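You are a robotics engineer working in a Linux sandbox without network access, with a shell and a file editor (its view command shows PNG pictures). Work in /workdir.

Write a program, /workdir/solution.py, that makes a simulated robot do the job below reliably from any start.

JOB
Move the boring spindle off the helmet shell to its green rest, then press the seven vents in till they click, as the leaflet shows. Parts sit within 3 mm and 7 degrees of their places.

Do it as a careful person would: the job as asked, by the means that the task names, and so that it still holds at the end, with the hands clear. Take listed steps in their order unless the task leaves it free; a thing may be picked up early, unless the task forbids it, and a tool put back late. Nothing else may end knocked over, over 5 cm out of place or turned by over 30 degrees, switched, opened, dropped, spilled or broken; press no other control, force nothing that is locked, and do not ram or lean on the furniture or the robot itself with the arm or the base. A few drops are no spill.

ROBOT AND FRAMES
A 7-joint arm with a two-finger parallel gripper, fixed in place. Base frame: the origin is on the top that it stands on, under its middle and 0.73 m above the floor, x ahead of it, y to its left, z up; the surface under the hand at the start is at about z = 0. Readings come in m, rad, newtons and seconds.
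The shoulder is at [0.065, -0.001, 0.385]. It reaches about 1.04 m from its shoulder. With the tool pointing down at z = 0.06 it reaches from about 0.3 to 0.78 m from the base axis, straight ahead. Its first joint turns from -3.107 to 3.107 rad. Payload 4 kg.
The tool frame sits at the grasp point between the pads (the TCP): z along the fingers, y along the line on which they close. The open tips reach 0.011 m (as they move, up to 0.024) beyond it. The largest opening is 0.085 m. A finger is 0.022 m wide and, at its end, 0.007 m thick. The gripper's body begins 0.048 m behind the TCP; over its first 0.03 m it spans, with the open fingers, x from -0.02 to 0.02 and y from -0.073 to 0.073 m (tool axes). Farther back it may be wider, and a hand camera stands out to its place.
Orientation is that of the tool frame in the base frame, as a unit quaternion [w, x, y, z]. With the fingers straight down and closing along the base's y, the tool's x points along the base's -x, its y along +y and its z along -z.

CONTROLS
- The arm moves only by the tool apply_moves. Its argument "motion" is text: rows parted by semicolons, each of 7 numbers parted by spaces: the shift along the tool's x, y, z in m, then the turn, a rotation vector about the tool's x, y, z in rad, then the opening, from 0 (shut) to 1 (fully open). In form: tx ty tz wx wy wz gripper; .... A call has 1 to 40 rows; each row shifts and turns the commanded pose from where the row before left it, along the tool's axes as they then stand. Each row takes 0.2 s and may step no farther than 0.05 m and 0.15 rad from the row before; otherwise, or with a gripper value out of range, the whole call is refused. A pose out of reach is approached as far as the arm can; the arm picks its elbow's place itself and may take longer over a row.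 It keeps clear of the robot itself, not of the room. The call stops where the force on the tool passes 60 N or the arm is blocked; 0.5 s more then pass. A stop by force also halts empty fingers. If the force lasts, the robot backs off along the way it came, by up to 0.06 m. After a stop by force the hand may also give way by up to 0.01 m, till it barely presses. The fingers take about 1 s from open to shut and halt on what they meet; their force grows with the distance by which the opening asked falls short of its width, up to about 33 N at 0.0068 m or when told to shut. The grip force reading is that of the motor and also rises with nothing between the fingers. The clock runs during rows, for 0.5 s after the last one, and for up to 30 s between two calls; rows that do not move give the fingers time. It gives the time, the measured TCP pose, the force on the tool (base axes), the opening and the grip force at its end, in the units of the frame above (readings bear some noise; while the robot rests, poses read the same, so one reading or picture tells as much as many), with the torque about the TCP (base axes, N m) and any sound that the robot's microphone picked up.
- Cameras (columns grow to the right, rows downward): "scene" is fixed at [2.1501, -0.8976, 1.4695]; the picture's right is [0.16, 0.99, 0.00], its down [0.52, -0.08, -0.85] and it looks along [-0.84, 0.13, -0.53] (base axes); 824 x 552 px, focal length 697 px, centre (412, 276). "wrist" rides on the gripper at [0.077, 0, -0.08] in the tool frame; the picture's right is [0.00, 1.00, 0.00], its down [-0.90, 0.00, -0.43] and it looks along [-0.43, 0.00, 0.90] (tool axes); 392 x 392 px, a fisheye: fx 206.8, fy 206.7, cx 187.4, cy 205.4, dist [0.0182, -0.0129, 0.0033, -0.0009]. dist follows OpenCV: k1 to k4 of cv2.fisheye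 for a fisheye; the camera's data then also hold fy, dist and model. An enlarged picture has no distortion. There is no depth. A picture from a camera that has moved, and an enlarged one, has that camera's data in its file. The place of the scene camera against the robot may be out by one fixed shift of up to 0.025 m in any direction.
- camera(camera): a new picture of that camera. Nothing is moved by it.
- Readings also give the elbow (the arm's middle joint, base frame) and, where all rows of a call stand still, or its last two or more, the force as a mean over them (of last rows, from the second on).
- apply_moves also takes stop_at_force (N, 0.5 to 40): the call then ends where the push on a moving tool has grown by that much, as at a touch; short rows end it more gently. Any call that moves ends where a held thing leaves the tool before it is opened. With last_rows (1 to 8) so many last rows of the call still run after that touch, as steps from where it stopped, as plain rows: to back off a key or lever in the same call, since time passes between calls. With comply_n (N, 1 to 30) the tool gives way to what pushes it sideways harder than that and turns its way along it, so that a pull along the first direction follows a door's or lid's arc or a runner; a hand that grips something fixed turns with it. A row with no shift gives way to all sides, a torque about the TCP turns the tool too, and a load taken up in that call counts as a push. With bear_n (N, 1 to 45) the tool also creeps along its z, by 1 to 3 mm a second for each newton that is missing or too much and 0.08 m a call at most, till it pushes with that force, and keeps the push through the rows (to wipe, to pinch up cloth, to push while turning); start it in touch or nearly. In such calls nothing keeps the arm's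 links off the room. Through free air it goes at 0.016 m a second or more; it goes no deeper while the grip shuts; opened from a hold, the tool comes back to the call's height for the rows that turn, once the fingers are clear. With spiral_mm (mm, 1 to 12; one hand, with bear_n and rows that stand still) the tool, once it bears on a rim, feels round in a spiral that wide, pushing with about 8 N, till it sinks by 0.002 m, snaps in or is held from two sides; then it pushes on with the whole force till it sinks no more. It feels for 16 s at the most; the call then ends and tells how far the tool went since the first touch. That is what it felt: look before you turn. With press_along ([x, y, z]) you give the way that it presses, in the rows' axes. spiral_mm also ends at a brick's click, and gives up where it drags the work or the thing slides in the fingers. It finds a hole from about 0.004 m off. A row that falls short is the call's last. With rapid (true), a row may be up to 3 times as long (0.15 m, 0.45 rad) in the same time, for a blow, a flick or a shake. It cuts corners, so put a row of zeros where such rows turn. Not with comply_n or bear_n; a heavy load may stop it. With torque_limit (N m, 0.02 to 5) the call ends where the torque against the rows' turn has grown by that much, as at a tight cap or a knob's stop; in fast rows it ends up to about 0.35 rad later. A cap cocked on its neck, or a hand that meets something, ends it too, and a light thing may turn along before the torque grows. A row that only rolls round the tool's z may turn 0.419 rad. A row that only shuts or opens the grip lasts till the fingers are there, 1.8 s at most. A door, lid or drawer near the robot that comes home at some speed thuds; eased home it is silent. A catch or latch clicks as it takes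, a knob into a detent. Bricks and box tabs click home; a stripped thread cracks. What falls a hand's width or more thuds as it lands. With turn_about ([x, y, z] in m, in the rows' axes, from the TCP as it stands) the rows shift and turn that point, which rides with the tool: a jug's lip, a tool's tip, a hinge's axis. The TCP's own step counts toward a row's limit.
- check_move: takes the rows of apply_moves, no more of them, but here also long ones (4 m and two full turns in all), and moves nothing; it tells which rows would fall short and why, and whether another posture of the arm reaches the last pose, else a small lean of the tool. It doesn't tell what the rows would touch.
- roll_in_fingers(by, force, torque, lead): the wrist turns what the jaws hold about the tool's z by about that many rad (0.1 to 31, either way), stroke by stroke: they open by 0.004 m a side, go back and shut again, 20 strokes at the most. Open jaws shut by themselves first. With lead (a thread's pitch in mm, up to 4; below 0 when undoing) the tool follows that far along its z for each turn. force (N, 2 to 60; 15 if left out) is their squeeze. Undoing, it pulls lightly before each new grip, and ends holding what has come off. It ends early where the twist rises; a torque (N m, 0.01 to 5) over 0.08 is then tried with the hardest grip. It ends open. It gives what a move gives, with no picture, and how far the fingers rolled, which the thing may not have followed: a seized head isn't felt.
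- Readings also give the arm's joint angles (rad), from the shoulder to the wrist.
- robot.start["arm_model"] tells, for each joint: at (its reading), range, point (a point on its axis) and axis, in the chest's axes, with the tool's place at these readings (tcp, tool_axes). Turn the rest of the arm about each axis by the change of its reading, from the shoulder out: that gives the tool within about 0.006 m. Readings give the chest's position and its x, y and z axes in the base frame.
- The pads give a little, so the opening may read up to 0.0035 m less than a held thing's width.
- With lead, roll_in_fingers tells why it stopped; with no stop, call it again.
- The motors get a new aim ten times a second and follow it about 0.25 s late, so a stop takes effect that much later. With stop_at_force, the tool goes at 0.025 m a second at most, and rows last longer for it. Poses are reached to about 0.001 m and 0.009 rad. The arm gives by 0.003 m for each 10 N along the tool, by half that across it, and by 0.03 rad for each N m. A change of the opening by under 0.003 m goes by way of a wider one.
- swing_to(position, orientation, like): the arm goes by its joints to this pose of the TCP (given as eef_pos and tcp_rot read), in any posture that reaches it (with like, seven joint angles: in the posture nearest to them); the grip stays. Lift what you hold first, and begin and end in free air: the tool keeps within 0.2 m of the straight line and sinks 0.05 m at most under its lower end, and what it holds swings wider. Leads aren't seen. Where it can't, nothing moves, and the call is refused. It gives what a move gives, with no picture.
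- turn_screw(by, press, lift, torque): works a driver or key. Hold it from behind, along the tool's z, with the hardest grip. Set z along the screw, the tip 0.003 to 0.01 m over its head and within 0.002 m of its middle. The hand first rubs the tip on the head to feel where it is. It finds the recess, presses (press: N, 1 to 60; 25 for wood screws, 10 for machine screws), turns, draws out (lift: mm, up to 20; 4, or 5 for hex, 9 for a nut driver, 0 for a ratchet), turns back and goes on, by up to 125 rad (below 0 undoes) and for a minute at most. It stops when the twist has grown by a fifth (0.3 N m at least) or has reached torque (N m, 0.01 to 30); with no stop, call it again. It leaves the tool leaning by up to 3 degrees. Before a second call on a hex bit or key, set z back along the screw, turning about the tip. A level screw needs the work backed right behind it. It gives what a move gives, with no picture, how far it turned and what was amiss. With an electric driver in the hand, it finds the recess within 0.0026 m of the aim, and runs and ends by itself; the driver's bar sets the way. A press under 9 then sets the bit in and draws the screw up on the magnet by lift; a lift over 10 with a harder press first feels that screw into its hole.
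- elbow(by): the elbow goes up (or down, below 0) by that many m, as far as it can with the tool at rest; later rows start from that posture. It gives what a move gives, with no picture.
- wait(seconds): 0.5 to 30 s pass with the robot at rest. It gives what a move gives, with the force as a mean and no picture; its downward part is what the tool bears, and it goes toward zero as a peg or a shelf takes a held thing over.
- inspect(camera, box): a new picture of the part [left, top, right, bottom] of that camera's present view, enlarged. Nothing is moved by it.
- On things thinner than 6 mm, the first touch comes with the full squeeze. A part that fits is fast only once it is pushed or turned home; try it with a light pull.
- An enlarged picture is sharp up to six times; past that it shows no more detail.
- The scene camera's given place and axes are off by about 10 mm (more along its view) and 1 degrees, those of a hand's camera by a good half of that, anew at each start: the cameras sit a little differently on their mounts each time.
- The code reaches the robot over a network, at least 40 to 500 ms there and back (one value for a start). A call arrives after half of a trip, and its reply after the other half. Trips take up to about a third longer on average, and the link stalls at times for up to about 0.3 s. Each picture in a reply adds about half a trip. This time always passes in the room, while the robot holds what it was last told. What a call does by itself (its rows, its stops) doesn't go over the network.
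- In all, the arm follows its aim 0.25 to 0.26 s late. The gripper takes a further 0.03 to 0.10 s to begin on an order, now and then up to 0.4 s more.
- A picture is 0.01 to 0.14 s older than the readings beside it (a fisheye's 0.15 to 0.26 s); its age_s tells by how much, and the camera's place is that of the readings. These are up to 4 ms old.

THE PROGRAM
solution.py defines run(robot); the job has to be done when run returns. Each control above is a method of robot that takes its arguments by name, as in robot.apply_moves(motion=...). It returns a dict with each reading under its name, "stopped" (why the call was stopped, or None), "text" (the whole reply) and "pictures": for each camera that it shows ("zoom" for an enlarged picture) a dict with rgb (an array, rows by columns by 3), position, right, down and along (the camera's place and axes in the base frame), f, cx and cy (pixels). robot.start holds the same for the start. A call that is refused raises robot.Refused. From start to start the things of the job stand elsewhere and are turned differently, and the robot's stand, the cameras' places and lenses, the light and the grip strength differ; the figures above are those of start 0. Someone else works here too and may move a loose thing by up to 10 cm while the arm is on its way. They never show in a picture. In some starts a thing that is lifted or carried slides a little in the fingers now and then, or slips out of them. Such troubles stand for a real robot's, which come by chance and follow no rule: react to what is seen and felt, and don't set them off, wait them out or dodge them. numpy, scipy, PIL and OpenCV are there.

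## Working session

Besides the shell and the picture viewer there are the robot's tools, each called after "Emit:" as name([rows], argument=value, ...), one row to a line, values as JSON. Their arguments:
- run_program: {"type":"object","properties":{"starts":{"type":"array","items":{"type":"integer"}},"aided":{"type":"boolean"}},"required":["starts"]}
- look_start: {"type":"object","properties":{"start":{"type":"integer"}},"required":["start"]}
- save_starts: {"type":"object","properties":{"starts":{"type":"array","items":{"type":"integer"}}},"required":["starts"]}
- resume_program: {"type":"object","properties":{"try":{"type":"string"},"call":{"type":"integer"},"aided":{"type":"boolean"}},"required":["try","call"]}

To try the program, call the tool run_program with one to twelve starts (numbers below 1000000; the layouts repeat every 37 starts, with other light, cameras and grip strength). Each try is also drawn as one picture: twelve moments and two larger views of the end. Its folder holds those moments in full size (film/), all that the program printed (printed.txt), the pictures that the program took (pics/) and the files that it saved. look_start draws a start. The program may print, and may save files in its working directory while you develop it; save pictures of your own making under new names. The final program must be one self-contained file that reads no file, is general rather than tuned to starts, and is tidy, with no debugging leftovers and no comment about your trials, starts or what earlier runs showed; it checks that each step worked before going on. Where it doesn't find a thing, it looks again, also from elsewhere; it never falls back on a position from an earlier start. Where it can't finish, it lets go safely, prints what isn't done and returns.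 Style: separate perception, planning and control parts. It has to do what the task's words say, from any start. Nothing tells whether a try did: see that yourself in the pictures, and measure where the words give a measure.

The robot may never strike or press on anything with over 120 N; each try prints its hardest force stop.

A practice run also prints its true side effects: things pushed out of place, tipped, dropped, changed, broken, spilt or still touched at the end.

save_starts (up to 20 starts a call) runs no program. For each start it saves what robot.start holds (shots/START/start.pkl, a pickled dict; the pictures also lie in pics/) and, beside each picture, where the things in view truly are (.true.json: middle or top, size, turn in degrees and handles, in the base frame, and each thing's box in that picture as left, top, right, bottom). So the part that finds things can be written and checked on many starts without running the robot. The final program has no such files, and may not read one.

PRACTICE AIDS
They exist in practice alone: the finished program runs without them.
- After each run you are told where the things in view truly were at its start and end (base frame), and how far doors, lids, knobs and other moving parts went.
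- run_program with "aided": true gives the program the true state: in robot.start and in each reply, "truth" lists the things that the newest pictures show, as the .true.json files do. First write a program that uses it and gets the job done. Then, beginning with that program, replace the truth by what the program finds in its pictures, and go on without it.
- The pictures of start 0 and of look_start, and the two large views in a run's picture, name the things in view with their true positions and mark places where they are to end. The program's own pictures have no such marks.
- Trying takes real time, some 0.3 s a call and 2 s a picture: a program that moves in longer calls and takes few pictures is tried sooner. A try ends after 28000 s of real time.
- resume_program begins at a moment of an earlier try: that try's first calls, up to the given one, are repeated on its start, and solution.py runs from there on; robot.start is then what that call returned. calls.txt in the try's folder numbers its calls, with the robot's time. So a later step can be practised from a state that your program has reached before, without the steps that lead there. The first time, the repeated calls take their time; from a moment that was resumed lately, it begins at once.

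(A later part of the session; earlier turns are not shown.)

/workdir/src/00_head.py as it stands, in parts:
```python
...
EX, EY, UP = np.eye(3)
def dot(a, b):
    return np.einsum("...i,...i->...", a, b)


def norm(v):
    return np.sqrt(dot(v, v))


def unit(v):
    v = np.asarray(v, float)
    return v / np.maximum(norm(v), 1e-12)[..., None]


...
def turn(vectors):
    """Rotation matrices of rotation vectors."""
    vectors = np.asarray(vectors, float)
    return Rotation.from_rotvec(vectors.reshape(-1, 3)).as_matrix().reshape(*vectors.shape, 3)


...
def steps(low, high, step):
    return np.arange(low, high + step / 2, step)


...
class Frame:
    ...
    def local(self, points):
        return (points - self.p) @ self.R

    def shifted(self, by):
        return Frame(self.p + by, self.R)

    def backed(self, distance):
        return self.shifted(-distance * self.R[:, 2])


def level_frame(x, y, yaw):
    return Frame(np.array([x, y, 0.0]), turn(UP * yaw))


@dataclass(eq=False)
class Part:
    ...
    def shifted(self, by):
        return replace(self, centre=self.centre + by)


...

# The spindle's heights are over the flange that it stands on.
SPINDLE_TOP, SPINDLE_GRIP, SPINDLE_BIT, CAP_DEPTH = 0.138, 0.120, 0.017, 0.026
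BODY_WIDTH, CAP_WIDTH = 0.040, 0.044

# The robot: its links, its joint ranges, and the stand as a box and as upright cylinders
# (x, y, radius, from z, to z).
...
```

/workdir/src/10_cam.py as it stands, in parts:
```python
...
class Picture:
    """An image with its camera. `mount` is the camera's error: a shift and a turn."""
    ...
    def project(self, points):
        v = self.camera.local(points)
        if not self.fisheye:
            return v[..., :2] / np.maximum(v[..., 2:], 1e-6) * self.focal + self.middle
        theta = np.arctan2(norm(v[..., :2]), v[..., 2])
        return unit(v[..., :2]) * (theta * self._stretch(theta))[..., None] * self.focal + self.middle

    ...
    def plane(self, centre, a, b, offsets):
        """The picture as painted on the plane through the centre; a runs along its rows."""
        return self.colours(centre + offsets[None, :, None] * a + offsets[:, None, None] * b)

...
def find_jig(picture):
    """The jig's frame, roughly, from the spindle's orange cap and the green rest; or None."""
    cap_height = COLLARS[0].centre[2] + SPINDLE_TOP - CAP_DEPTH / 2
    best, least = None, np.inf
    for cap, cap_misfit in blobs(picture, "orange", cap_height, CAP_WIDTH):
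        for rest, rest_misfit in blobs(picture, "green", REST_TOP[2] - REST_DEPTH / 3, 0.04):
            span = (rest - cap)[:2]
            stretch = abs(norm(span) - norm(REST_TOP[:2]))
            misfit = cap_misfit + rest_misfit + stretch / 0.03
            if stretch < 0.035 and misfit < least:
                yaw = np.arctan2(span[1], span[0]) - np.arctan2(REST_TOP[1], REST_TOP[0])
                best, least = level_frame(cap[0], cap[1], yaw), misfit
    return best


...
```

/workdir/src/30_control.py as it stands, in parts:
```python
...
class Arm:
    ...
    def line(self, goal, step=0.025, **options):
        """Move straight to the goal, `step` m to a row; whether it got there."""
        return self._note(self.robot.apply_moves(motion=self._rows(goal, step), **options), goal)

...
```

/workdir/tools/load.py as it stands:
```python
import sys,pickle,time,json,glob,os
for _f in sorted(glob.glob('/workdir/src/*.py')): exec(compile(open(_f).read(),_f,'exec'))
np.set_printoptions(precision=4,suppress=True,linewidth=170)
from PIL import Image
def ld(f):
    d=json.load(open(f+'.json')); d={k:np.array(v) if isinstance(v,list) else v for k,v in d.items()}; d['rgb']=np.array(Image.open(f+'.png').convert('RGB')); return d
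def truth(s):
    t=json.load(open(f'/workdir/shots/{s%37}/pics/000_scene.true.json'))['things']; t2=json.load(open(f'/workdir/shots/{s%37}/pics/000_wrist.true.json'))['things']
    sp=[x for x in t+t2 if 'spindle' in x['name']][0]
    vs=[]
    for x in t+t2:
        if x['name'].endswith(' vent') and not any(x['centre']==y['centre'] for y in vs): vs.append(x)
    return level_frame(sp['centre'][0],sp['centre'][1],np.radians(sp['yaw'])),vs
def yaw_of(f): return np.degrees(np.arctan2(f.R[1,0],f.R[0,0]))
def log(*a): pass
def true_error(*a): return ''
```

View /workdir/view/a.png

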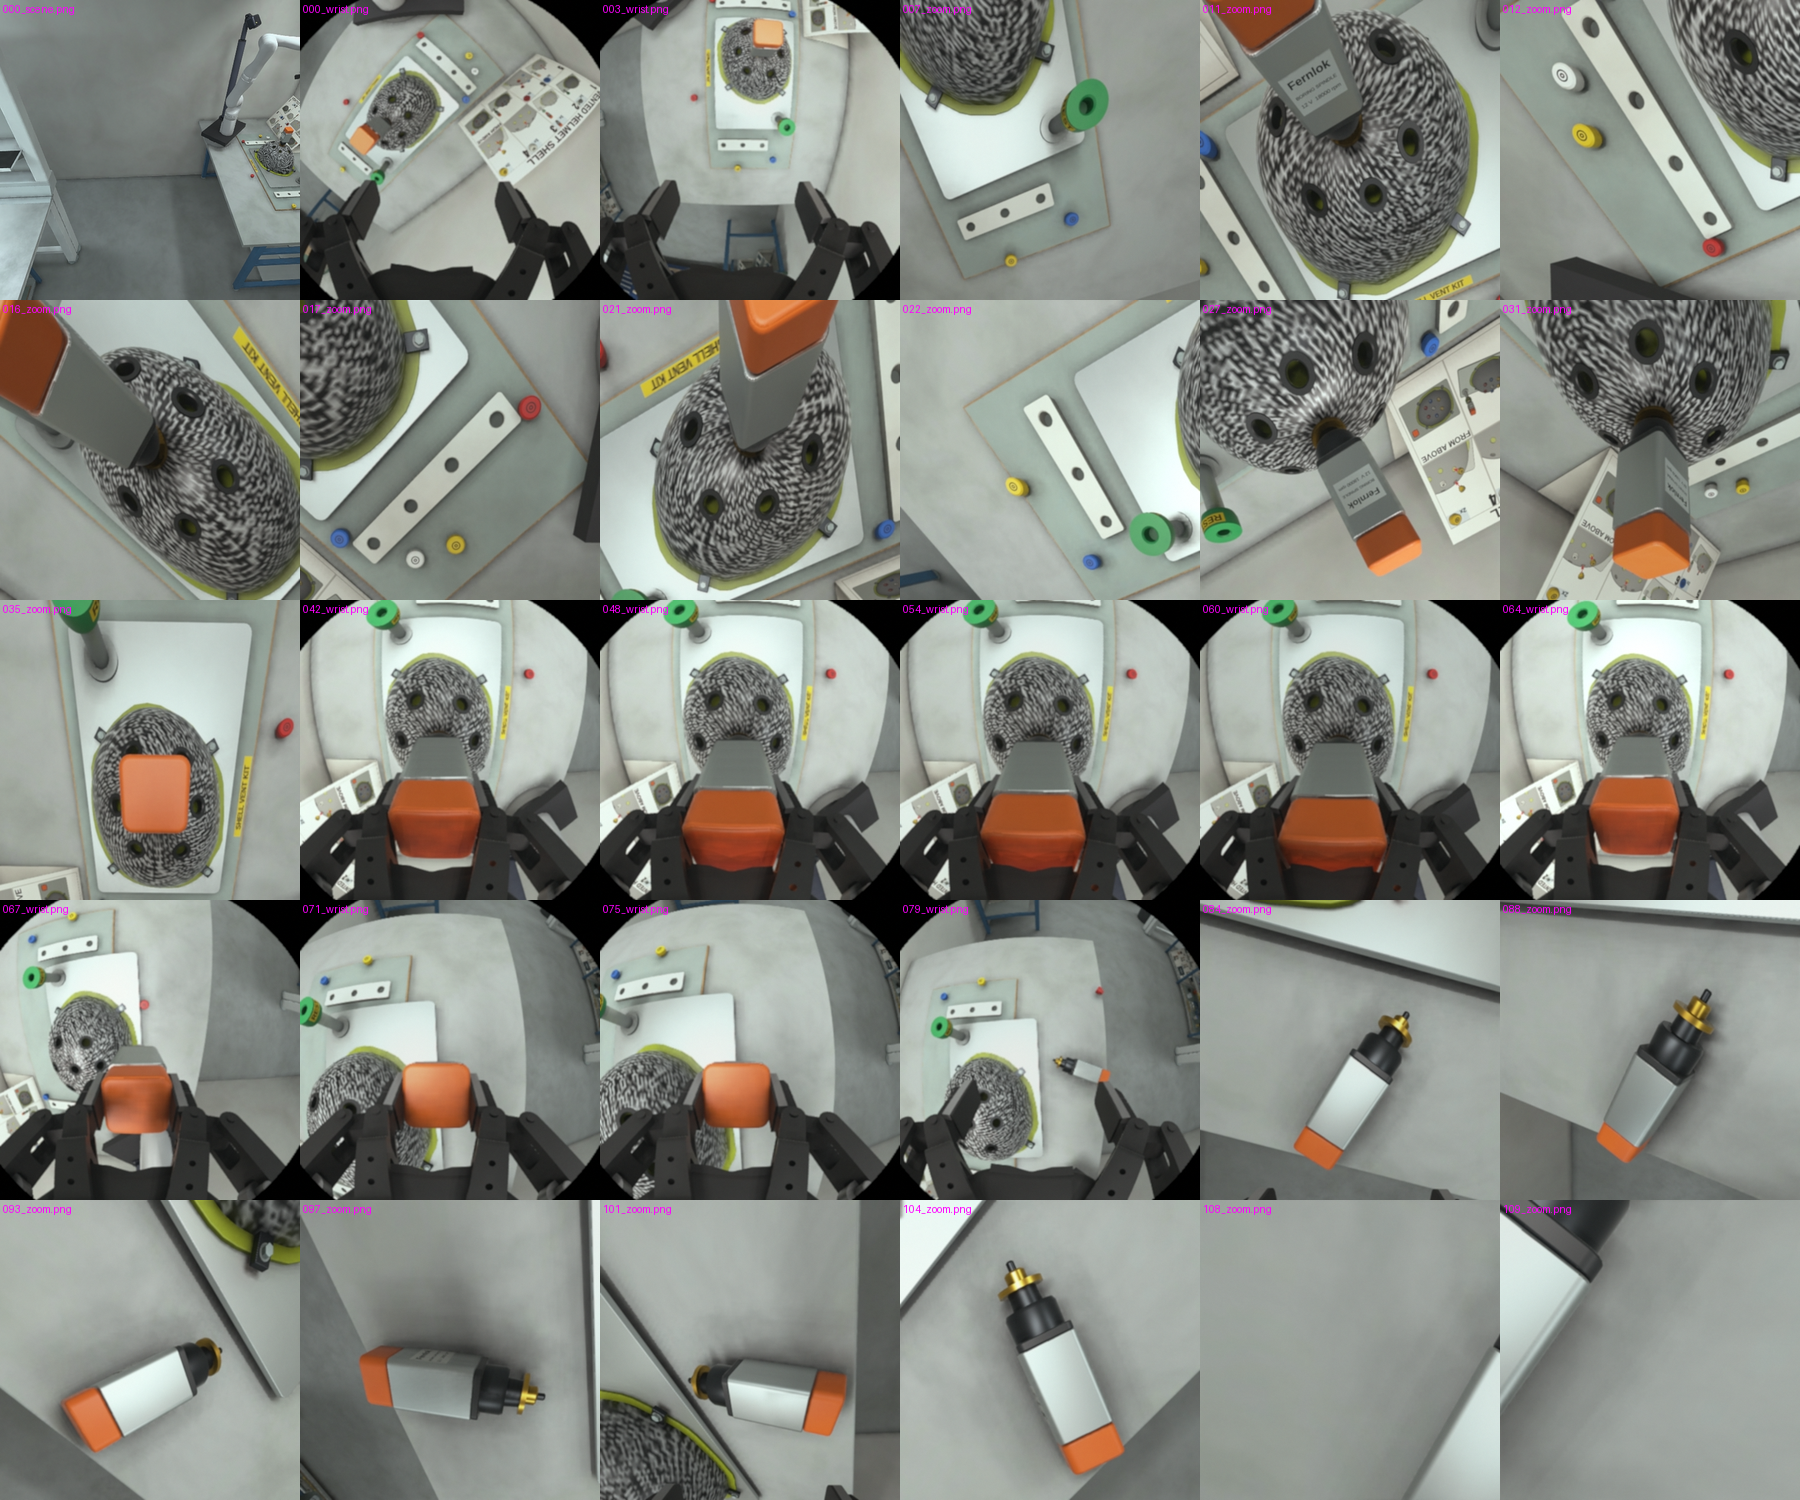

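```bash
cd /workdir && cat > tools/tshape.py <<'E'
exec(open('tools/load.py').read())
from PIL import ImageDraw
mount=np.array([0.0041,0.0058,0.0065,0.0036,0.0051,-0.0098])
c=np.array([0.297,-0.319,0.022]); 
ims=[]
for n in (84,104,88):
    pic=Picture(ld(f'runs/014_start8/pics/{n:03d}_zoom'),mount)
    print(pic.camera.p, pic.rgb.shape)
    for z in (0.022,0.044):
        y=np.radians(128-0)
        a=np.array([np.cos(y),np.sin(y),0]); 
        for name,a in (('a',np.array([np.cos(y+np.pi/2),np.sin(y+np.pi/2),0])),):
            b=np.cross(a,UP)
            offs=steps(-0.09,0.09,0.0002)
            im=pic.plane(np.r_[c[:2],z],a,b,offs)[275:625]
            im=Image.fromarray(im.astype(np.uint8)); d=ImageDraw.Draw(im)
            for k in range(0,901,50): d.line([(k,0),(k,12)],fill=(255,0,0)); d.text((k+2,12),str(int(k*0.2-90)),fill=(255,0,0))
            for k in range(25,350,50): d.line([(0,k),(12,k)],fill=(255,0,0))
            ims.append(im)
W=Image.new('RGB',(1802,1050))
for k,i in enumerate(ims): W.paste(i,(901*(k%2),350*(k//2)))
W.save('view/a.png')
E
python tools/tshape.py
```

```text
[ 0.2963 -0.3277  0.2171] (392, 392, 3)
[ 0.2885 -0.2735  0.4183] (392, 392, 3)
[ 0.394  -0.3279  0.2182] (392, 392, 3)
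```

View /workdir/view/a.png

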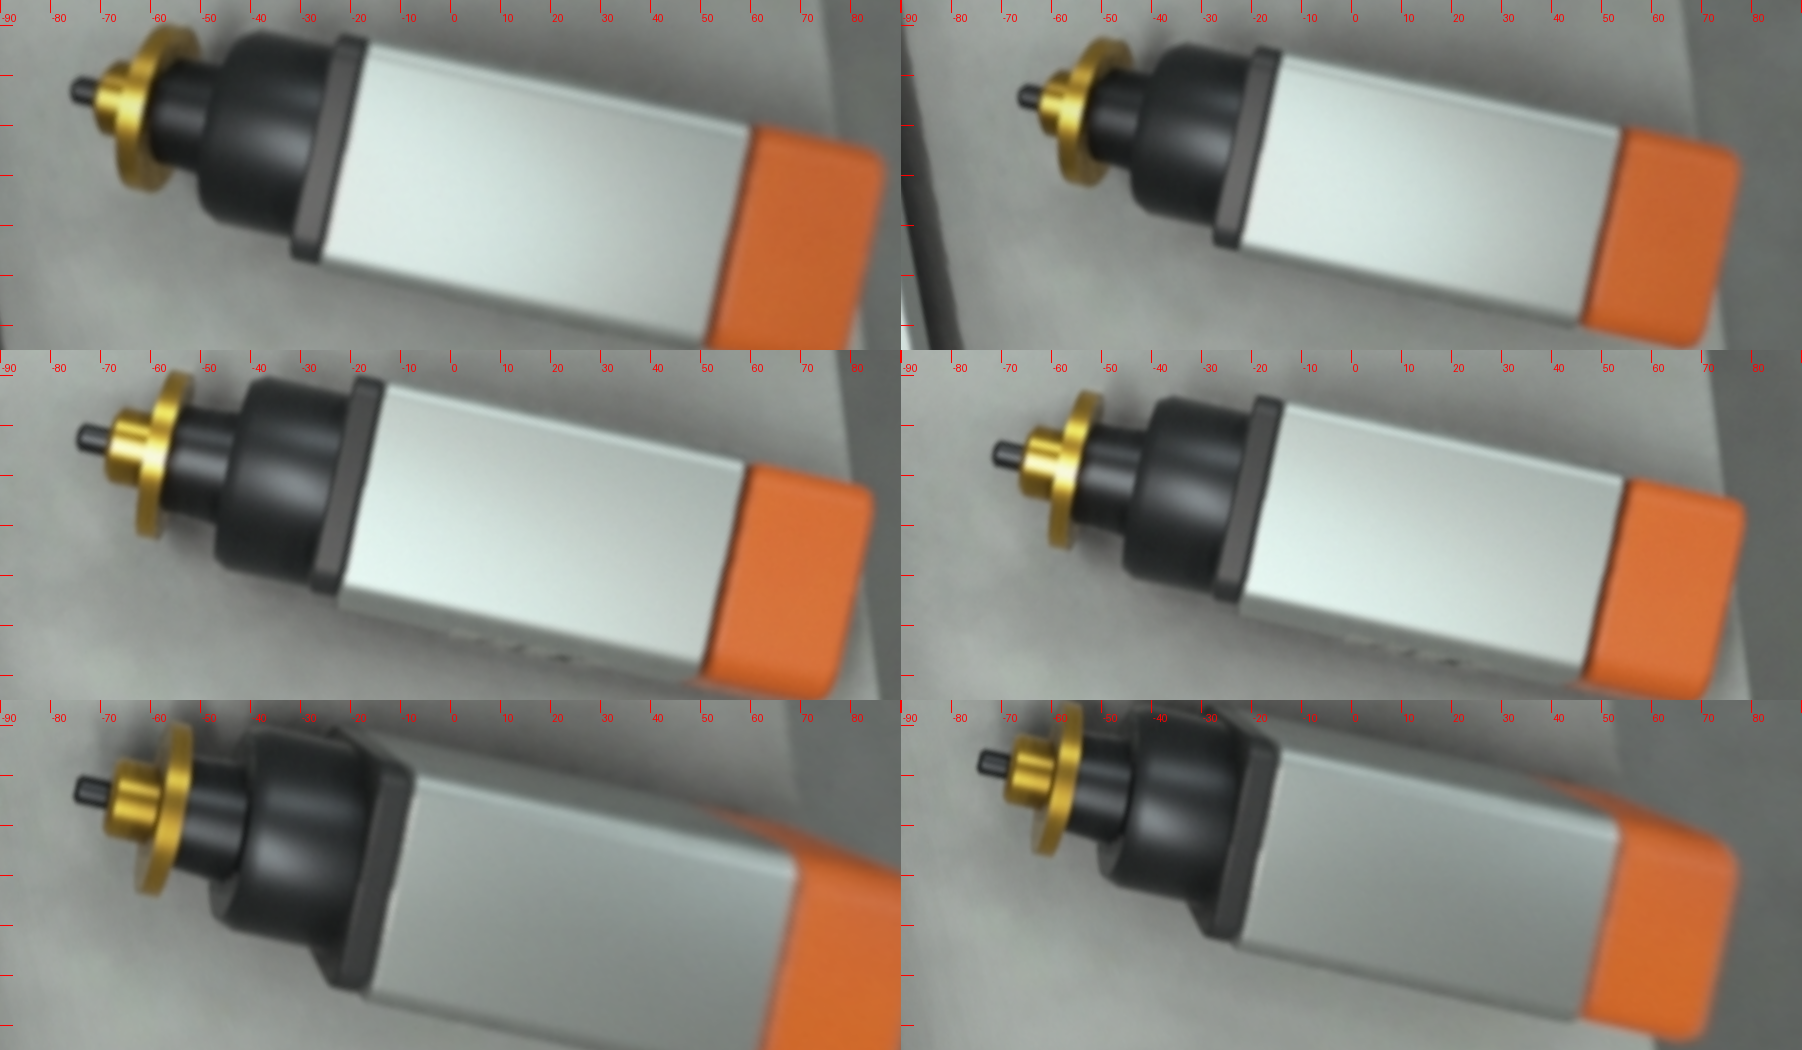

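```bash
cd /workdir && grep -n "" runs/014_start8/printed.txt | sed -n '30,75p' | cut -c1-330; echo ------; grep -n "" runs/011_start2/printed.txt | grep -v "like \[" | sed -n '1,60p' | cut -c1-300
```

```text
30:   move [0.3971 0.0637 0.399 ] miss [-0.2595  0.2876  0.4   ] F [-1.0, 0.5, 0.2] w 0.0852 q [0.154, 0.103, -0.035, 1.773, 0.003, 1.265, -0.969] t 45.7 
31:cap (array([0.4528, 0.0085, 0.319 ]), np.float64(45.00000000000001)) expected [0.4517 0.0094 0.319 ]
32:   true spindle [([0.453, 0.01, 0.242], -45.0, 0)]
33:  route 1
34:   like [ 0.0217  0.2232  0.      1.6535  0.      1.2649 -0.8071] off 0.033
35:   move [0.4528 0.0085 0.391 ] miss [-0.3551 -0.1139 -0.6   ] F [-0.5, -0.4, -0.5] w 0.0852 q [0.042, 0.225, 0.033, 1.653, -0.009, 1.267, -0.791] t 48.2 
36:   move [0.4528 0.0085 0.291 ] miss [ 0.2449  0.1861 -0.6   ] F [0.4, 0.0, 0.3] w 0.0852 q [0.044, 0.333, 0.031, 1.859, -0.014, 0.953, -0.787] t 52.9 
37:   move [0.4528 0.0085 0.291 ] miss [ 0.5449  0.3861 -0.2   ] F [0.8, 1.1, 0.1] w 0.044 q [0.044, 0.332, 0.031, 1.857, -0.012, 0.953, -0.789] t 55.1 
38:h 0.11 0.044 25.8 [([0.453, 0.009, 0.242], -45.0, 0)]
39:   move [0.4528 0.0085 0.291 ] miss [ 0.4449  0.2861 -0.2   ] F [-0.2, 0.6, -0.1] w 0.0851 q [0.044, 0.332, 0.033, 1.857, -0.012, 0.953, -0.789] t 57.8 
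40:   move [0.4528 0.0085 0.281 ] miss [ 0.0449  0.1861 -0.6   ] F [-0.8, -0.1, 0.1] w 0.0851 q [0.044, 0.347, 0.033, 1.873, -0.014, 0.923, -0.787] t 58.7 
41:   move [0.4528 0.0085 0.281 ] miss [0.3449 0.3861 0.    ] F [-0.1, 0.7, 0.8] w 0.0505 q [0.045, 0.346, 0.033, 1.873, -0.012, 0.925, -0.789] t 60.6 
42:h 0.1 0.0505 24.1 [([0.453, 0.009, 0.242], -45.0, 0)]
43:   move [0.4528 0.0085 0.281 ] miss [0.3449 0.3861 0.    ] F [0.0, 0.0, 0.3] w 0.0852 q [0.045, 0.346, 0.033, 1.873, -0.012, 0.925, -0.789] t 63.0 
44:   move [0.4528 0.0085 0.277 ] miss [ 0.0449 -0.1139  0.1   ] F [0.6, -0.5, 0.5] w 0.0852 q [0.044, 0.353, 0.033, 1.88, -0.014, 0.911, -0.787] t 63.8 
45:   move [0.4528 0.0085 0.277 ] miss [0.4449 0.2861 1.3   ] F [-1.0, -1.2, 3.1] w 0.0545 q [0.045, 0.349, 0.033, 1.878, -0.012, 0.913, -0.789] t 65.7 
46:h 0.096 0.0545 22.0 [([0.453, 0.009, 0.242], -45.0, 0)]
47:   move [0.4528 0.0085 0.277 ] miss [0.5449 0.4861 0.2   ] F [-0.3, 0.2, 0.3] w 0.0854 q [0.045, 0.351, 0.033, 1.88, -0.014, 0.909, -0.789] t 68.1 
48:   move [0.4528 0.0085 0.274 ] miss [ 0.1449 -0.0139 -0.1   ] F [-0.3, 0.7, -0.4] w 0.0854 q [0.044, 0.356, 0.033, 1.887, -0.014, 0.899, -0.787] t 68.9 
49:   move [0.4528 0.0085 0.274 ] miss [0.5449 0.4861 1.    ] F [0.4, 0.7, 2.4] w 0.0587 q [0.045, 0.354, 0.033, 1.885, -0.014, 0.901, -0.789] t 70.8 
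50:h 0.093 0.0587 19.4 [([0.453, 0.009, 0.242], -45.0, 0)]
51:   move [0.4528 0.0085 0.334 ] miss [  0.3449  -0.1139 -41.    ] F [-0.4, 1.1, 1.0] w 0.0441 q [0.044, 0.325, 0.035, 1.857, -0.016, 0.955, -0.785] t 73.2 stopped in row 4: the held thing left the tool; the commande
52:[([0.453, 0.009, 0.242], -45.0, 0)] [0.4532 0.0083 0.293 ]
53:   move [ 0.3533 -0.2313  0.35  ] miss [-0.2163  1.5715  0.3   ] F [-0.4, 0.0, -5.1] w 0.0436 q [-0.475, 0.208, 0.237, 1.817, -0.058, 1.119, -0.052] t 78.0 
54:[([0.343, -0.218, 0.279], -45.0, 11)] [ 0.3534 -0.2298  0.3501]
55:   move [ 0.3533 -0.2313  0.2   ] miss [ 0.5837  1.2715 20.6   ] F [-1.0, 0.1, -4.9] w 0.043 q [-0.456, 0.291, 0.161, 2.527, -0.248, -0.188, 0.066] t 81.7 
56:[([0.36, -0.236, 0.146], -45.0, 3)] [ 0.3543 -0.2301  0.22  ]
57:   move [ 0.3539 -0.23    0.1006] miss [ 1.9 -2.6 79.7] F [-0.9, 0.2, -5.1] w 0.043 q [-1.431, 1.155, -1.494, 2.532, -1.253, -1.365, 1.161] t 86.0 
58:[([0.362, -0.238, 0.106], -45.0, 3)] [ 0.3558 -0.2325  0.1804]
59:   move [ 0.3558 -0.2326  0.1803] miss [0.1 0.3 0.5] F [0.4, 0.1, -1.1] w 0.0848 q [-1.429, 1.154, -1.494, 2.534, -1.251, -1.365, 1.155] t 88.6 
60:   move [ 0.3558 -0.2326  0.3303] miss [-0.3  0.7  1.4] F [0.6, -0.2, 0.9] w 0.0848 q [-1.696, 0.885, -1.972, 2.29, -1.803, -1.344, 1.583] t 90.4 
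61:[([0.297, -0.319, 0.022], 128.0, 90)]
62:  route 1
63:   like [-1.4491  0.7954 -1.0235  2.0734 -1.0212 -0.3389  1.9681] off 0.047150556580578096
64:   move [ 0.5331 -0.326   0.2474] miss [-0.1451  0.1708 -0.1679] F [-0.6, -0.6, 0.6] w 0.0848 q [-1.433, 0.822, -1.002, 2.056, -0.974, -0.34, 1.936] t 95.3 
65:   like [-1.1557  0.7238  0.      1.8333 -0.1867  0.6791  2.3539] off 0.047
66:   move [ 0.2647 -0.375   0.1317] miss [-0.2837  0.1734 -0.1136] F [-0.2, 0.3, -0.7] w 0.0848 q [-1.194, 0.724, -0.047, 1.836, -0.145, 0.67, 2.318] t 99.0 
67:[([0.297, -0.319, 0.022], 128.0, 90)]
68:  route 1
69:   like [-0.8217  0.8974  0.      1.3949  0.2054  1.2197  1.7324] off 0.012
70:   move [ 0.3277 -0.375   0.1557] miss [-0.3181  0.2734 -0.0977] F [-0.4, 0.1, 1.2] w 0.0848 q [-0.831, 0.895, -0.012, 1.396, 0.213, 1.218, 1.726] t 102.8 
71:[([0.297, -0.319, 0.022], 128.0, 90)]
72:  route 1
73:   like [-1.4621  0.9551 -0.5064  1.6573  0.3739  0.9365  2.1276] off 0.02027608991395935
74:   move [ 0.2521 -0.3668  0.0937] miss [-0.2329 -0.1728 -0.2473] F [-0.1, 0.0, 0.5] w 0.0848 q [-1.461, 0.972, -0.503, 1.637, 0.375, 0.942, 2.131] t 106.4 
75:   like [-2.0932  1.014  -1.      1.9172  0.5353  0.6535  2.53  ] off 0.027958159777376368
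------
1:  route 1
3:   move [0.4769 0.3339 0.48  ] miss [-0.2592  0.5738 -0.5   ] F [-0.2, 0.2, -0.1] w 0.0851 q [0.681, 0.559, 0.01, 0.86, -0.002, 1.723, -2.246] t 2.8 
4:  route 1
6:   move [0.5525 0.3413 0.4   ] miss [ 0.1444 -0.3872  0.2   ] F [-0.6, -0.3, 0.2] w 0.0851 q [0.611, 0.745, 0.023, 0.777, -0.016, 1.621, -2.162] t 6.3 
7:  route 1
9:   move [0.2947 0.1963 0.4   ] miss [0.0065 0.2206 0.1   ] F [-0.2, -0.3, -0.8] w 0.0851 q [0.616, 0.021, -0.079, 1.861, 0.002, 1.264, -0.698] t 14.2 
10:  route 1
12:   move [0.1829 0.2314 0.4   ] miss [ 0.18   -0.3712  0.2   ] F [-0.4, 0.0, -0.3] w 0.0851 q [0.972, -0.087, -0.094, 1.962, -0.009, 1.267, 0.508] t 21.2 
13:  route 1
15:   move [0.5012 0.4257 0.4   ] miss [-0.0307 -0.0132 -0.    ] F [-0.2, 0.0, -0.6] w 0.0851 q [0.75, 0.792, -0.04, 0.688, 0.026, 1.66, 2.365] t 30.1 
16:calibrated [0.3631 0.3277 0.    ] 0.0501443869863952 [-0.0037  0.0014  0.0082 -0.0015 -0.0093 -0.003 ] [ 0.0002  0.0007  0.0002  0.0011  0.      0.0001 -0.0006 -0.0001  0.0002  0.0005 -0.0003  0.0006  0.0014 -0.0011  0.0004 -0.0006  0.0001 -0.0006] 29 0.00023540935987075587 1.0
17:collars [-54.6437 -31.5579 166.7184 -52.4385  29.5261 167.0067  -0.4754 -49.2339 166.845    0.1131  51.983  166.4469  48.6114 -28.3447 167.0606  53.93    30.2446 167.3019] truth [([0.363, 0.327, 0.242], 0.0, 0)]
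18:  route 1
20:   move [0.4401 0.3278 0.399 ] miss [ 0.3264 -0.3723  0.2   ] F [-0.5, -0.4, 0.0] w 0.0851 q [0.712, 0.469, 0.01, 1.265, -0.007, 1.403, 2.44] t 38.4 
21:cap (array([0.3633, 0.3273, 0.319 ]), np.float64(0.0)) expected [0.3631 0.3277 0.319 ]
22:   true spindle [([0.363, 0.327, 0.242], 0.0, 0)]
23:  route 1
25:   move [0.3633 0.3273 0.391 ] miss [-0.2736 -0.1049 -0.2   ] F [0.2, 0.2, 0.0] w 0.0851 q [0.834, 0.34, 0.021, 1.491, -0.009, 1.306, 2.33] t 42.0 
26:   move [0.3633 0.3273 0.301 ] miss [ 1.5264 -0.1049  0.    ] F [-0.3, 0.0, 0.0] w 0.0851 q [0.841, 0.426, 0.035, 1.669, -0.019, 1.045, 2.342] t 46.9 
27:   move [0.3633 0.3273 0.301 ] miss [ 1.5264 -0.3049  0.2   ] F [0.2, -0.8, -0.2] w 0.044 q [0.841, 0.426, 0.035, 1.67, -0.019, 1.044, 2.344] t 49.2 
28:   move [0.3633 0.3273 0.343 ] miss [-0.0736  0.2951 -2.8   ] F [0.5, -0.7, -5.7] w 0.0428 q [0.841, 0.384, 0.026, 1.597, -0.01, 1.161, 2.33] t 53.7 
29:   move [0.5551 0.4131 0.343 ] miss [-135.486  -60.306    3.6  ] F [0.5, -0.3, -0.5] w 0.0 q [0.784, 0.504, 0.019, 1.381, -0.01, 1.253, 2.381] t 55.7 stopped in row 6: the held thing left the tool; the commande
30:SETBACK the spindle slipped out of the fingers
31:  route 1
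33:   move [0.4403 0.3274 0.399 ] miss [ 0.4264 -0.2723  0.6   ] F [-0.1, -1.0, -0.2] w 0.0 q [0.714, 0.468, 0.014, 1.265, -0.009, 1.401, 2.445] t 57.2 
34:cap (array([0.3913, 0.3489, 0.319 ]), np.float64(89.99999999999999)) expected [0.3633 0.3273 0.319 ]
35:   true spindle [([0.378, 0.338, 0.244], -1.0, 16)]
36:   move [0.4403 0.3274 0.399 ] miss [ 0.1264 -0.3723  0.1   ] F [-0.9, -0.8, 0.4] w 0.0847 q [0.716, 0.469, 0.016, 1.265, -0.009, 1.403, 2.443] t 61.4 
37:  route 1
39:   move [0.3913 0.3489 0.391 ] miss [0.0264 0.0951 0.1   ] F [0.4, 0.3, 0.0] w 0.0847 q [0.801, 0.422, -0.014, 1.365, 0.007, 1.347, 2.33] t 62.8 
40:   move [0.3913 0.3489 0.301 ] miss [-1.3736 -0.4049  0.2   ] F [-1.1, -0.3, -0.6] w 0.0847 q [0.785, 0.496, -0.035, 1.553, 0.017, 1.091, 2.32] t 67.6 
41:   move [0.3913 0.3489 0.301 ] miss [-0.9736 -3.2049  0.3   ] F [-0.1, -5.0, 1.5] w 0.0489 q [0.796, 0.504, -0.03, 1.536, 0.031, 1.119, 2.307] t 69.8 
42:   move [0.3913 0.3489 0.343 ] miss [-0.7736 -0.4049  0.1   ] F [-0.2, -0.2, -5.7] w 0.0439 q [0.801, 0.459, -0.01, 1.468, 0.005, 1.216, 2.33] t 73.7 
43:   move [0.5551 0.4131 0.343 ] miss [-0.086 -2.006 -0.9  ] F [0.2, -0.3, -5.3] w 0.0439 q [0.686, 0.901, -0.017, 0.653, 0.014, 1.59, 2.447] t 77.1 
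44:spindle slip [-1.5777  0.      5.719 ] -5.285946298156826 0.8696333790888594
45:   true spindle [([0.544, 0.41, 0.28], 0.0, 12)] [0.5551 0.4112 0.3422]
46:   move [0.554  0.4131 0.2988] miss [ 0.3582 -1.106  -0.64  ] F [-0.2, 0.0, -5.0] w 0.0439 q [0.651, 0.99, -0.049, 0.613, -0.019, 1.611, 2.464] t 81.9 
47:spindle slip [-1.4952  0.      5.6241] -4.620522380807725 0.8511321652352578
48:   true spindle [([0.537, 0.411, 0.237], 0.0, 17)] [0.5543 0.412  0.2982]
49:   move [0.554  0.4131 0.2987] miss [ 0.2513 -0.806  -0.3263] F [-0.2, 0.3, -6.1] w 0.0439 q [0.658, 0.984, -0.044, 0.621, -0.014, 1.602, 2.461] t 85.8 
50:   move [0.554  0.4131 0.2597] miss [ 1.8513 -0.406   9.6737] F [0.0, 0.3, -4.4] w 0.0439 q [0.656, 1.0, -0.04, 0.682, -0.017, 1.529, 2.466] t 90.6 stopped in row 19: the force on the tool changed by as much 
51:   move [0.5559 0.4127 0.2694] miss [-0.4 -0.4  0.2] F [0.9, 0.3, 0.3] w 0.085 q [0.654, 0.99, -0.042, 0.703, -0.017, 1.51, 2.468] t 92.2   thud
52:   move [0.5559 0.4127 0.3594] miss [-0.1 -1.6 -1.4] F [0.4, -0.1, -0.6] w 0.085 q [0.656, 0.997, -0.049, 0.407, -0.01, 1.799, 2.459] t 94.0 
53:  route 2
55:   move [0.5418 0.4729 0.4182] miss [-0.029  -0.45   -0.1478] F [0.1, 0.3, -0.7] w 0.085 q [0.705, 0.805, -0.089, 0.63, -0.019, 1.508, 1.463] t 98.0 
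57:   move [0.5552 0.3361 0.364 ] miss [-0.1534 -0.8061  0.3   ] F [-0.6, -0.7, 0.2] w 0.085 q [0.593, 0.74, 0.002, 0.901, -0.003, 1.499, 0.983] t 100.4 
58:cap None expected [0.5551 0.4131 0.284 ]
59:   true spindle [([0.863, 0.454, 0.022], 170.0, 90)]
60:SETBACK the spindle is not where it stood
61:   move [0.5552 0.3361 0.364 ] miss [-0.2534 -0.3061  0.    ] F [0.4, -0.3, -0.6] w 0.085 q [0.593, 0.74, 0.002, 0.899, -0.003, 1.499, 0.984] t 103.5 
62:cap None expected [0.5551 0.4131 0.284 ]
63:   true spindle [([0.863, 0.454, 0.022], 170.0, 90)]
64:SETBACK the spindle is not where it stood
65:   move [0.5552 0.3361 0.364 ] miss [-0.2534 -0.3061  0.    ] F [0.7, 0.7, 0.3] w 0.085 q [0.593, 0.74, 0.002, 0.899, -0.003, 1.499, 0.984] t 106.5 
66:cap None expected [0.5551 0.4131 0.284 ]
67:   true spindle [([0.863, 0.454, 0.022], 170.0, 90)]
68:SETBACK the spindle is not where it stood
69:Stopped, as the spindle is not where it stood. Not done: spindle to its rest, white vent, yellow vent, yellow vent, blue vent, blue vent, red vent, red vent.
70:   move [0.5552 0.3361 0.414 ] miss [0.1466 0.4939 0.4   ] F [0.3, 0.7, 0.5] w 0.085 q [0.593, 0.744, 0.0, 0.733, -0.002, 1.662, 0.983] t 111.2 
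```

```bash
cd /workdir && cp -r src src_bak_015 && python - <<'E'
import re
p='src/00_head.py'; s=open(p).read()
old=s[s.index("# The spindle's heights are over"):s.index("# The robot: its links")]
new='''# The spindle's outline as (half width, corner radius, height over the foot of its flange): bit,
# pilot, flange, neck and nose are round; collar, body and cap are square.
SPINDLE_PROFILE = np.array([
    (3, 3, -16), (3, 3, -10), (7.5, 7.5, -10), (7.5, 7.5, 0), (17, 17, 0), (17, 17, 4), (11, 11, 4),
    (11, 11, 16), (17.5, 17.5, 16), (19.5, 19.5, 18), (19.5, 19.5, 38), (22, 4, 38), (22, 4, 43),
    (22, 4, 113.5), (22, 5, 135.5), (19.5, 3, 138)]) / 1000
SPINDLE_BIT, SPINDLE_TOP, SPINDLE_WIDTH = 0.016, 0.138, 0.044
CAP_MIDDLE, SPINDLE_BALANCE = 0.126, 0.075

'''
s=s.replace(old,new)
s=s.replace('''    def backed(self, distance):
        return self.shifted(-distance * self.R[:, 2])
''','''    def backed(self, distance):
        return self.shifted(-distance * self.R[:, 2])

    def within(self, frame):
        return replace(self, p=frame.local(self.p), R=frame.R.T @ self.R)

    def out_of(self, frame):
        return replace(self, p=frame.out(self.p), R=frame.R @ self.R)
''')
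open(p,'w').write(s)
E
cat > src/13_spindle.py <<'E'


def spindle_rings():
    """Points on the spindle's rings in its own frame, ring by ring: their outward directions,
    and the normals of the faces under and over them."""
    corner = np.linspace(0, np.pi / 2, 7)
    turns = np.concatenate([k * np.pi / 2 + np.r_[corner, [np.pi / 2] * 7] for k in range(4)])
    out = np.c_[np.cos(turns), np.sin(turns), 0 * turns]
    quarter = np.c_[np.r_[[1] * 7, np.linspace(1, -1, 9)[1:-1]], np.ones(14), np.zeros(14)]
    core = np.concatenate([quarter @ turn(UP * k * np.pi / 2).T for k in range(4)])
    half, radius, height = SPINDLE_PROFILE.T[..., None, None]
    points = core * (half - radius) + out * radius + UP * height
    line = np.r_[[(0, -SPINDLE_BIT)], SPINDLE_PROFILE[:, ::2], [(0, SPINDLE_TOP)]]
    widening, rise = unit(np.diff(line, axis=0)).T[..., None, None]
    faces = out * rise - UP * widening
    return points, np.broadcast_to(out, points.shape), faces[:-1], faces[1:]


RING_POINTS, RING_OUT, RING_UNDER, RING_OVER = spindle_rings()
RING_LENGTHS = norm(np.roll(RING_POINTS, 1, 1) - np.roll(RING_POINTS, -1, 1)) / 2


def spindle_distance(local):
    """About how far points in the spindle's own frame are from it."""
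    half, radius = (np.interp(local[..., 2], SPINDLE_PROFILE[:, 2], column)
                    for column in SPINDLE_PROFILE.T[:2])
    aside = norm(np.maximum(np.abs(local[..., :2]) - (half - radius)[..., None], 0)) - radius
    return np.maximum(aside, np.maximum(local[..., 2] - SPINDLE_TOP, -SPINDLE_BIT - local[..., 2]))


@dataclass(eq=False)
class Spindle(Frame):
    """The spindle's frame: the foot of its flange, with z towards the cap."""
    score: float = 0.0

    @property
    def centre(self):
        return self.out(SPINDLE_BALANCE * UP)

    def moved(self, change):
        R = turn(change[3:]) @ self.R
        return replace(self, p=self.centre + change[:3] - SPINDLE_BALANCE * R[:, 2], R=R)

    def edges(self, eye):
        """Points, tangents and weights of the edges that are seen from the eye."""
        eye = self.local(eye)
        sight = unit(eye - RING_POINTS)
        under, over = dot(sight, RING_UNDER) > 0.03, dot(sight, RING_OVER) > 0.03
        clearness = np.where(under & over, 0.15, 1.0)
        clearness[[-4, -3]] = 1
        seen = under | over
        points, tangents = [RING_POINTS[seen]], [np.cross(UP, RING_OUT[seen])]
        weights = [(clearness * RING_LENGTHS)[seen]]
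        for low, high in zip(RING_POINTS, RING_POINTS[1:]):
            length = high[0, 2] - low[0, 2]
            if length > 0.003:
                bearings = np.cross(unit((low - eye) * [1, 1, 0]), unit(eye * [1, 1, 0]))[:, 2]
                count = int(length / 0.003)
                for k in (bearings.argmin(), bearings.argmax()):
                    points.append(np.linspace(low[k], high[k], count + 2)[1:-1])
                    tangents.append(np.tile(UP, (count, 1)))
                    weights.append(np.full(count, 0.003))
        points, tangents, weights = map(np.concatenate, (points, tangents, weights))
        rays = points[:, None] + unit(eye - points)[:, None] * np.geomspace(0.001, 0.15, 24)[:, None]
        seen = spindle_distance(rays).min(1) > -0.0003
        return self.out(points[seen]), tangents[seen] @ self.R.T, weights[seen]
E
cat > tools/tspin.py <<'E'
exec(open('tools/load.py').read())
from PIL import ImageDraw
def overlay(pic, sp, half=0.1, step=0.00035):
    patch=pic.patch(sp.centre,step,half)
    im=Image.fromarray(np.clip(patch.rgb,0,255).astype(np.uint8)); d=ImageDraw.Draw(im)
    pts,t,w=sp.edges(patch.camera.p)
    for (u,v),ww in zip(patch.project(pts),w): d.point([(u,v),(u+1,v)],fill=(0,255,0) if ww>0.0008 else (0,120,255))
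    return im
def montage(ims,cols):
    s=ims[0].width; W=Image.new('RGB',(s*cols,s*((len(ims)+cols-1)//cols)))
    for k,i in enumerate(ims): W.paste(i,(s*(k%cols),s*(k//cols)))
    W.save('view/a.png')
mount=np.array([0.0041,0.0058,0.0065,0.0036,0.0051,-0.0098])
def P(n,run='014_start8',m=None):
    f=glob.glob(f'runs/{run}/pics/{n:03d}_*.png')[0][:-4]
    return Picture(ld(f),mount if m is None else m)
E
cat > /tmp/t1.py <<'E'
exec(open('tools/tspin.py').read())
st=Spindle(np.array([0.453,0.0095,0.181]),turn(UP*np.radians(-45)))
ax=np.array([np.cos(np.radians(-130)),np.sin(np.radians(-130)),0])
R=np.c_[np.cross(UP,ax),UP,ax]
ly=Spindle(np.array([0.297,-0.319,0.022])-0.061*ax,R)
montage([overlay(P(n),st) for n in (27,31,42)]+[overlay(P(n),ly) for n in (84,88,97)],3)
E
sed -i 's/CAP_DEPTH \/ 2/0.012/; s/CAP_WIDTH/SPINDLE_WIDTH/g' src/10_cam.py; python /tmp/t1.py
```

```text
(no output)
```

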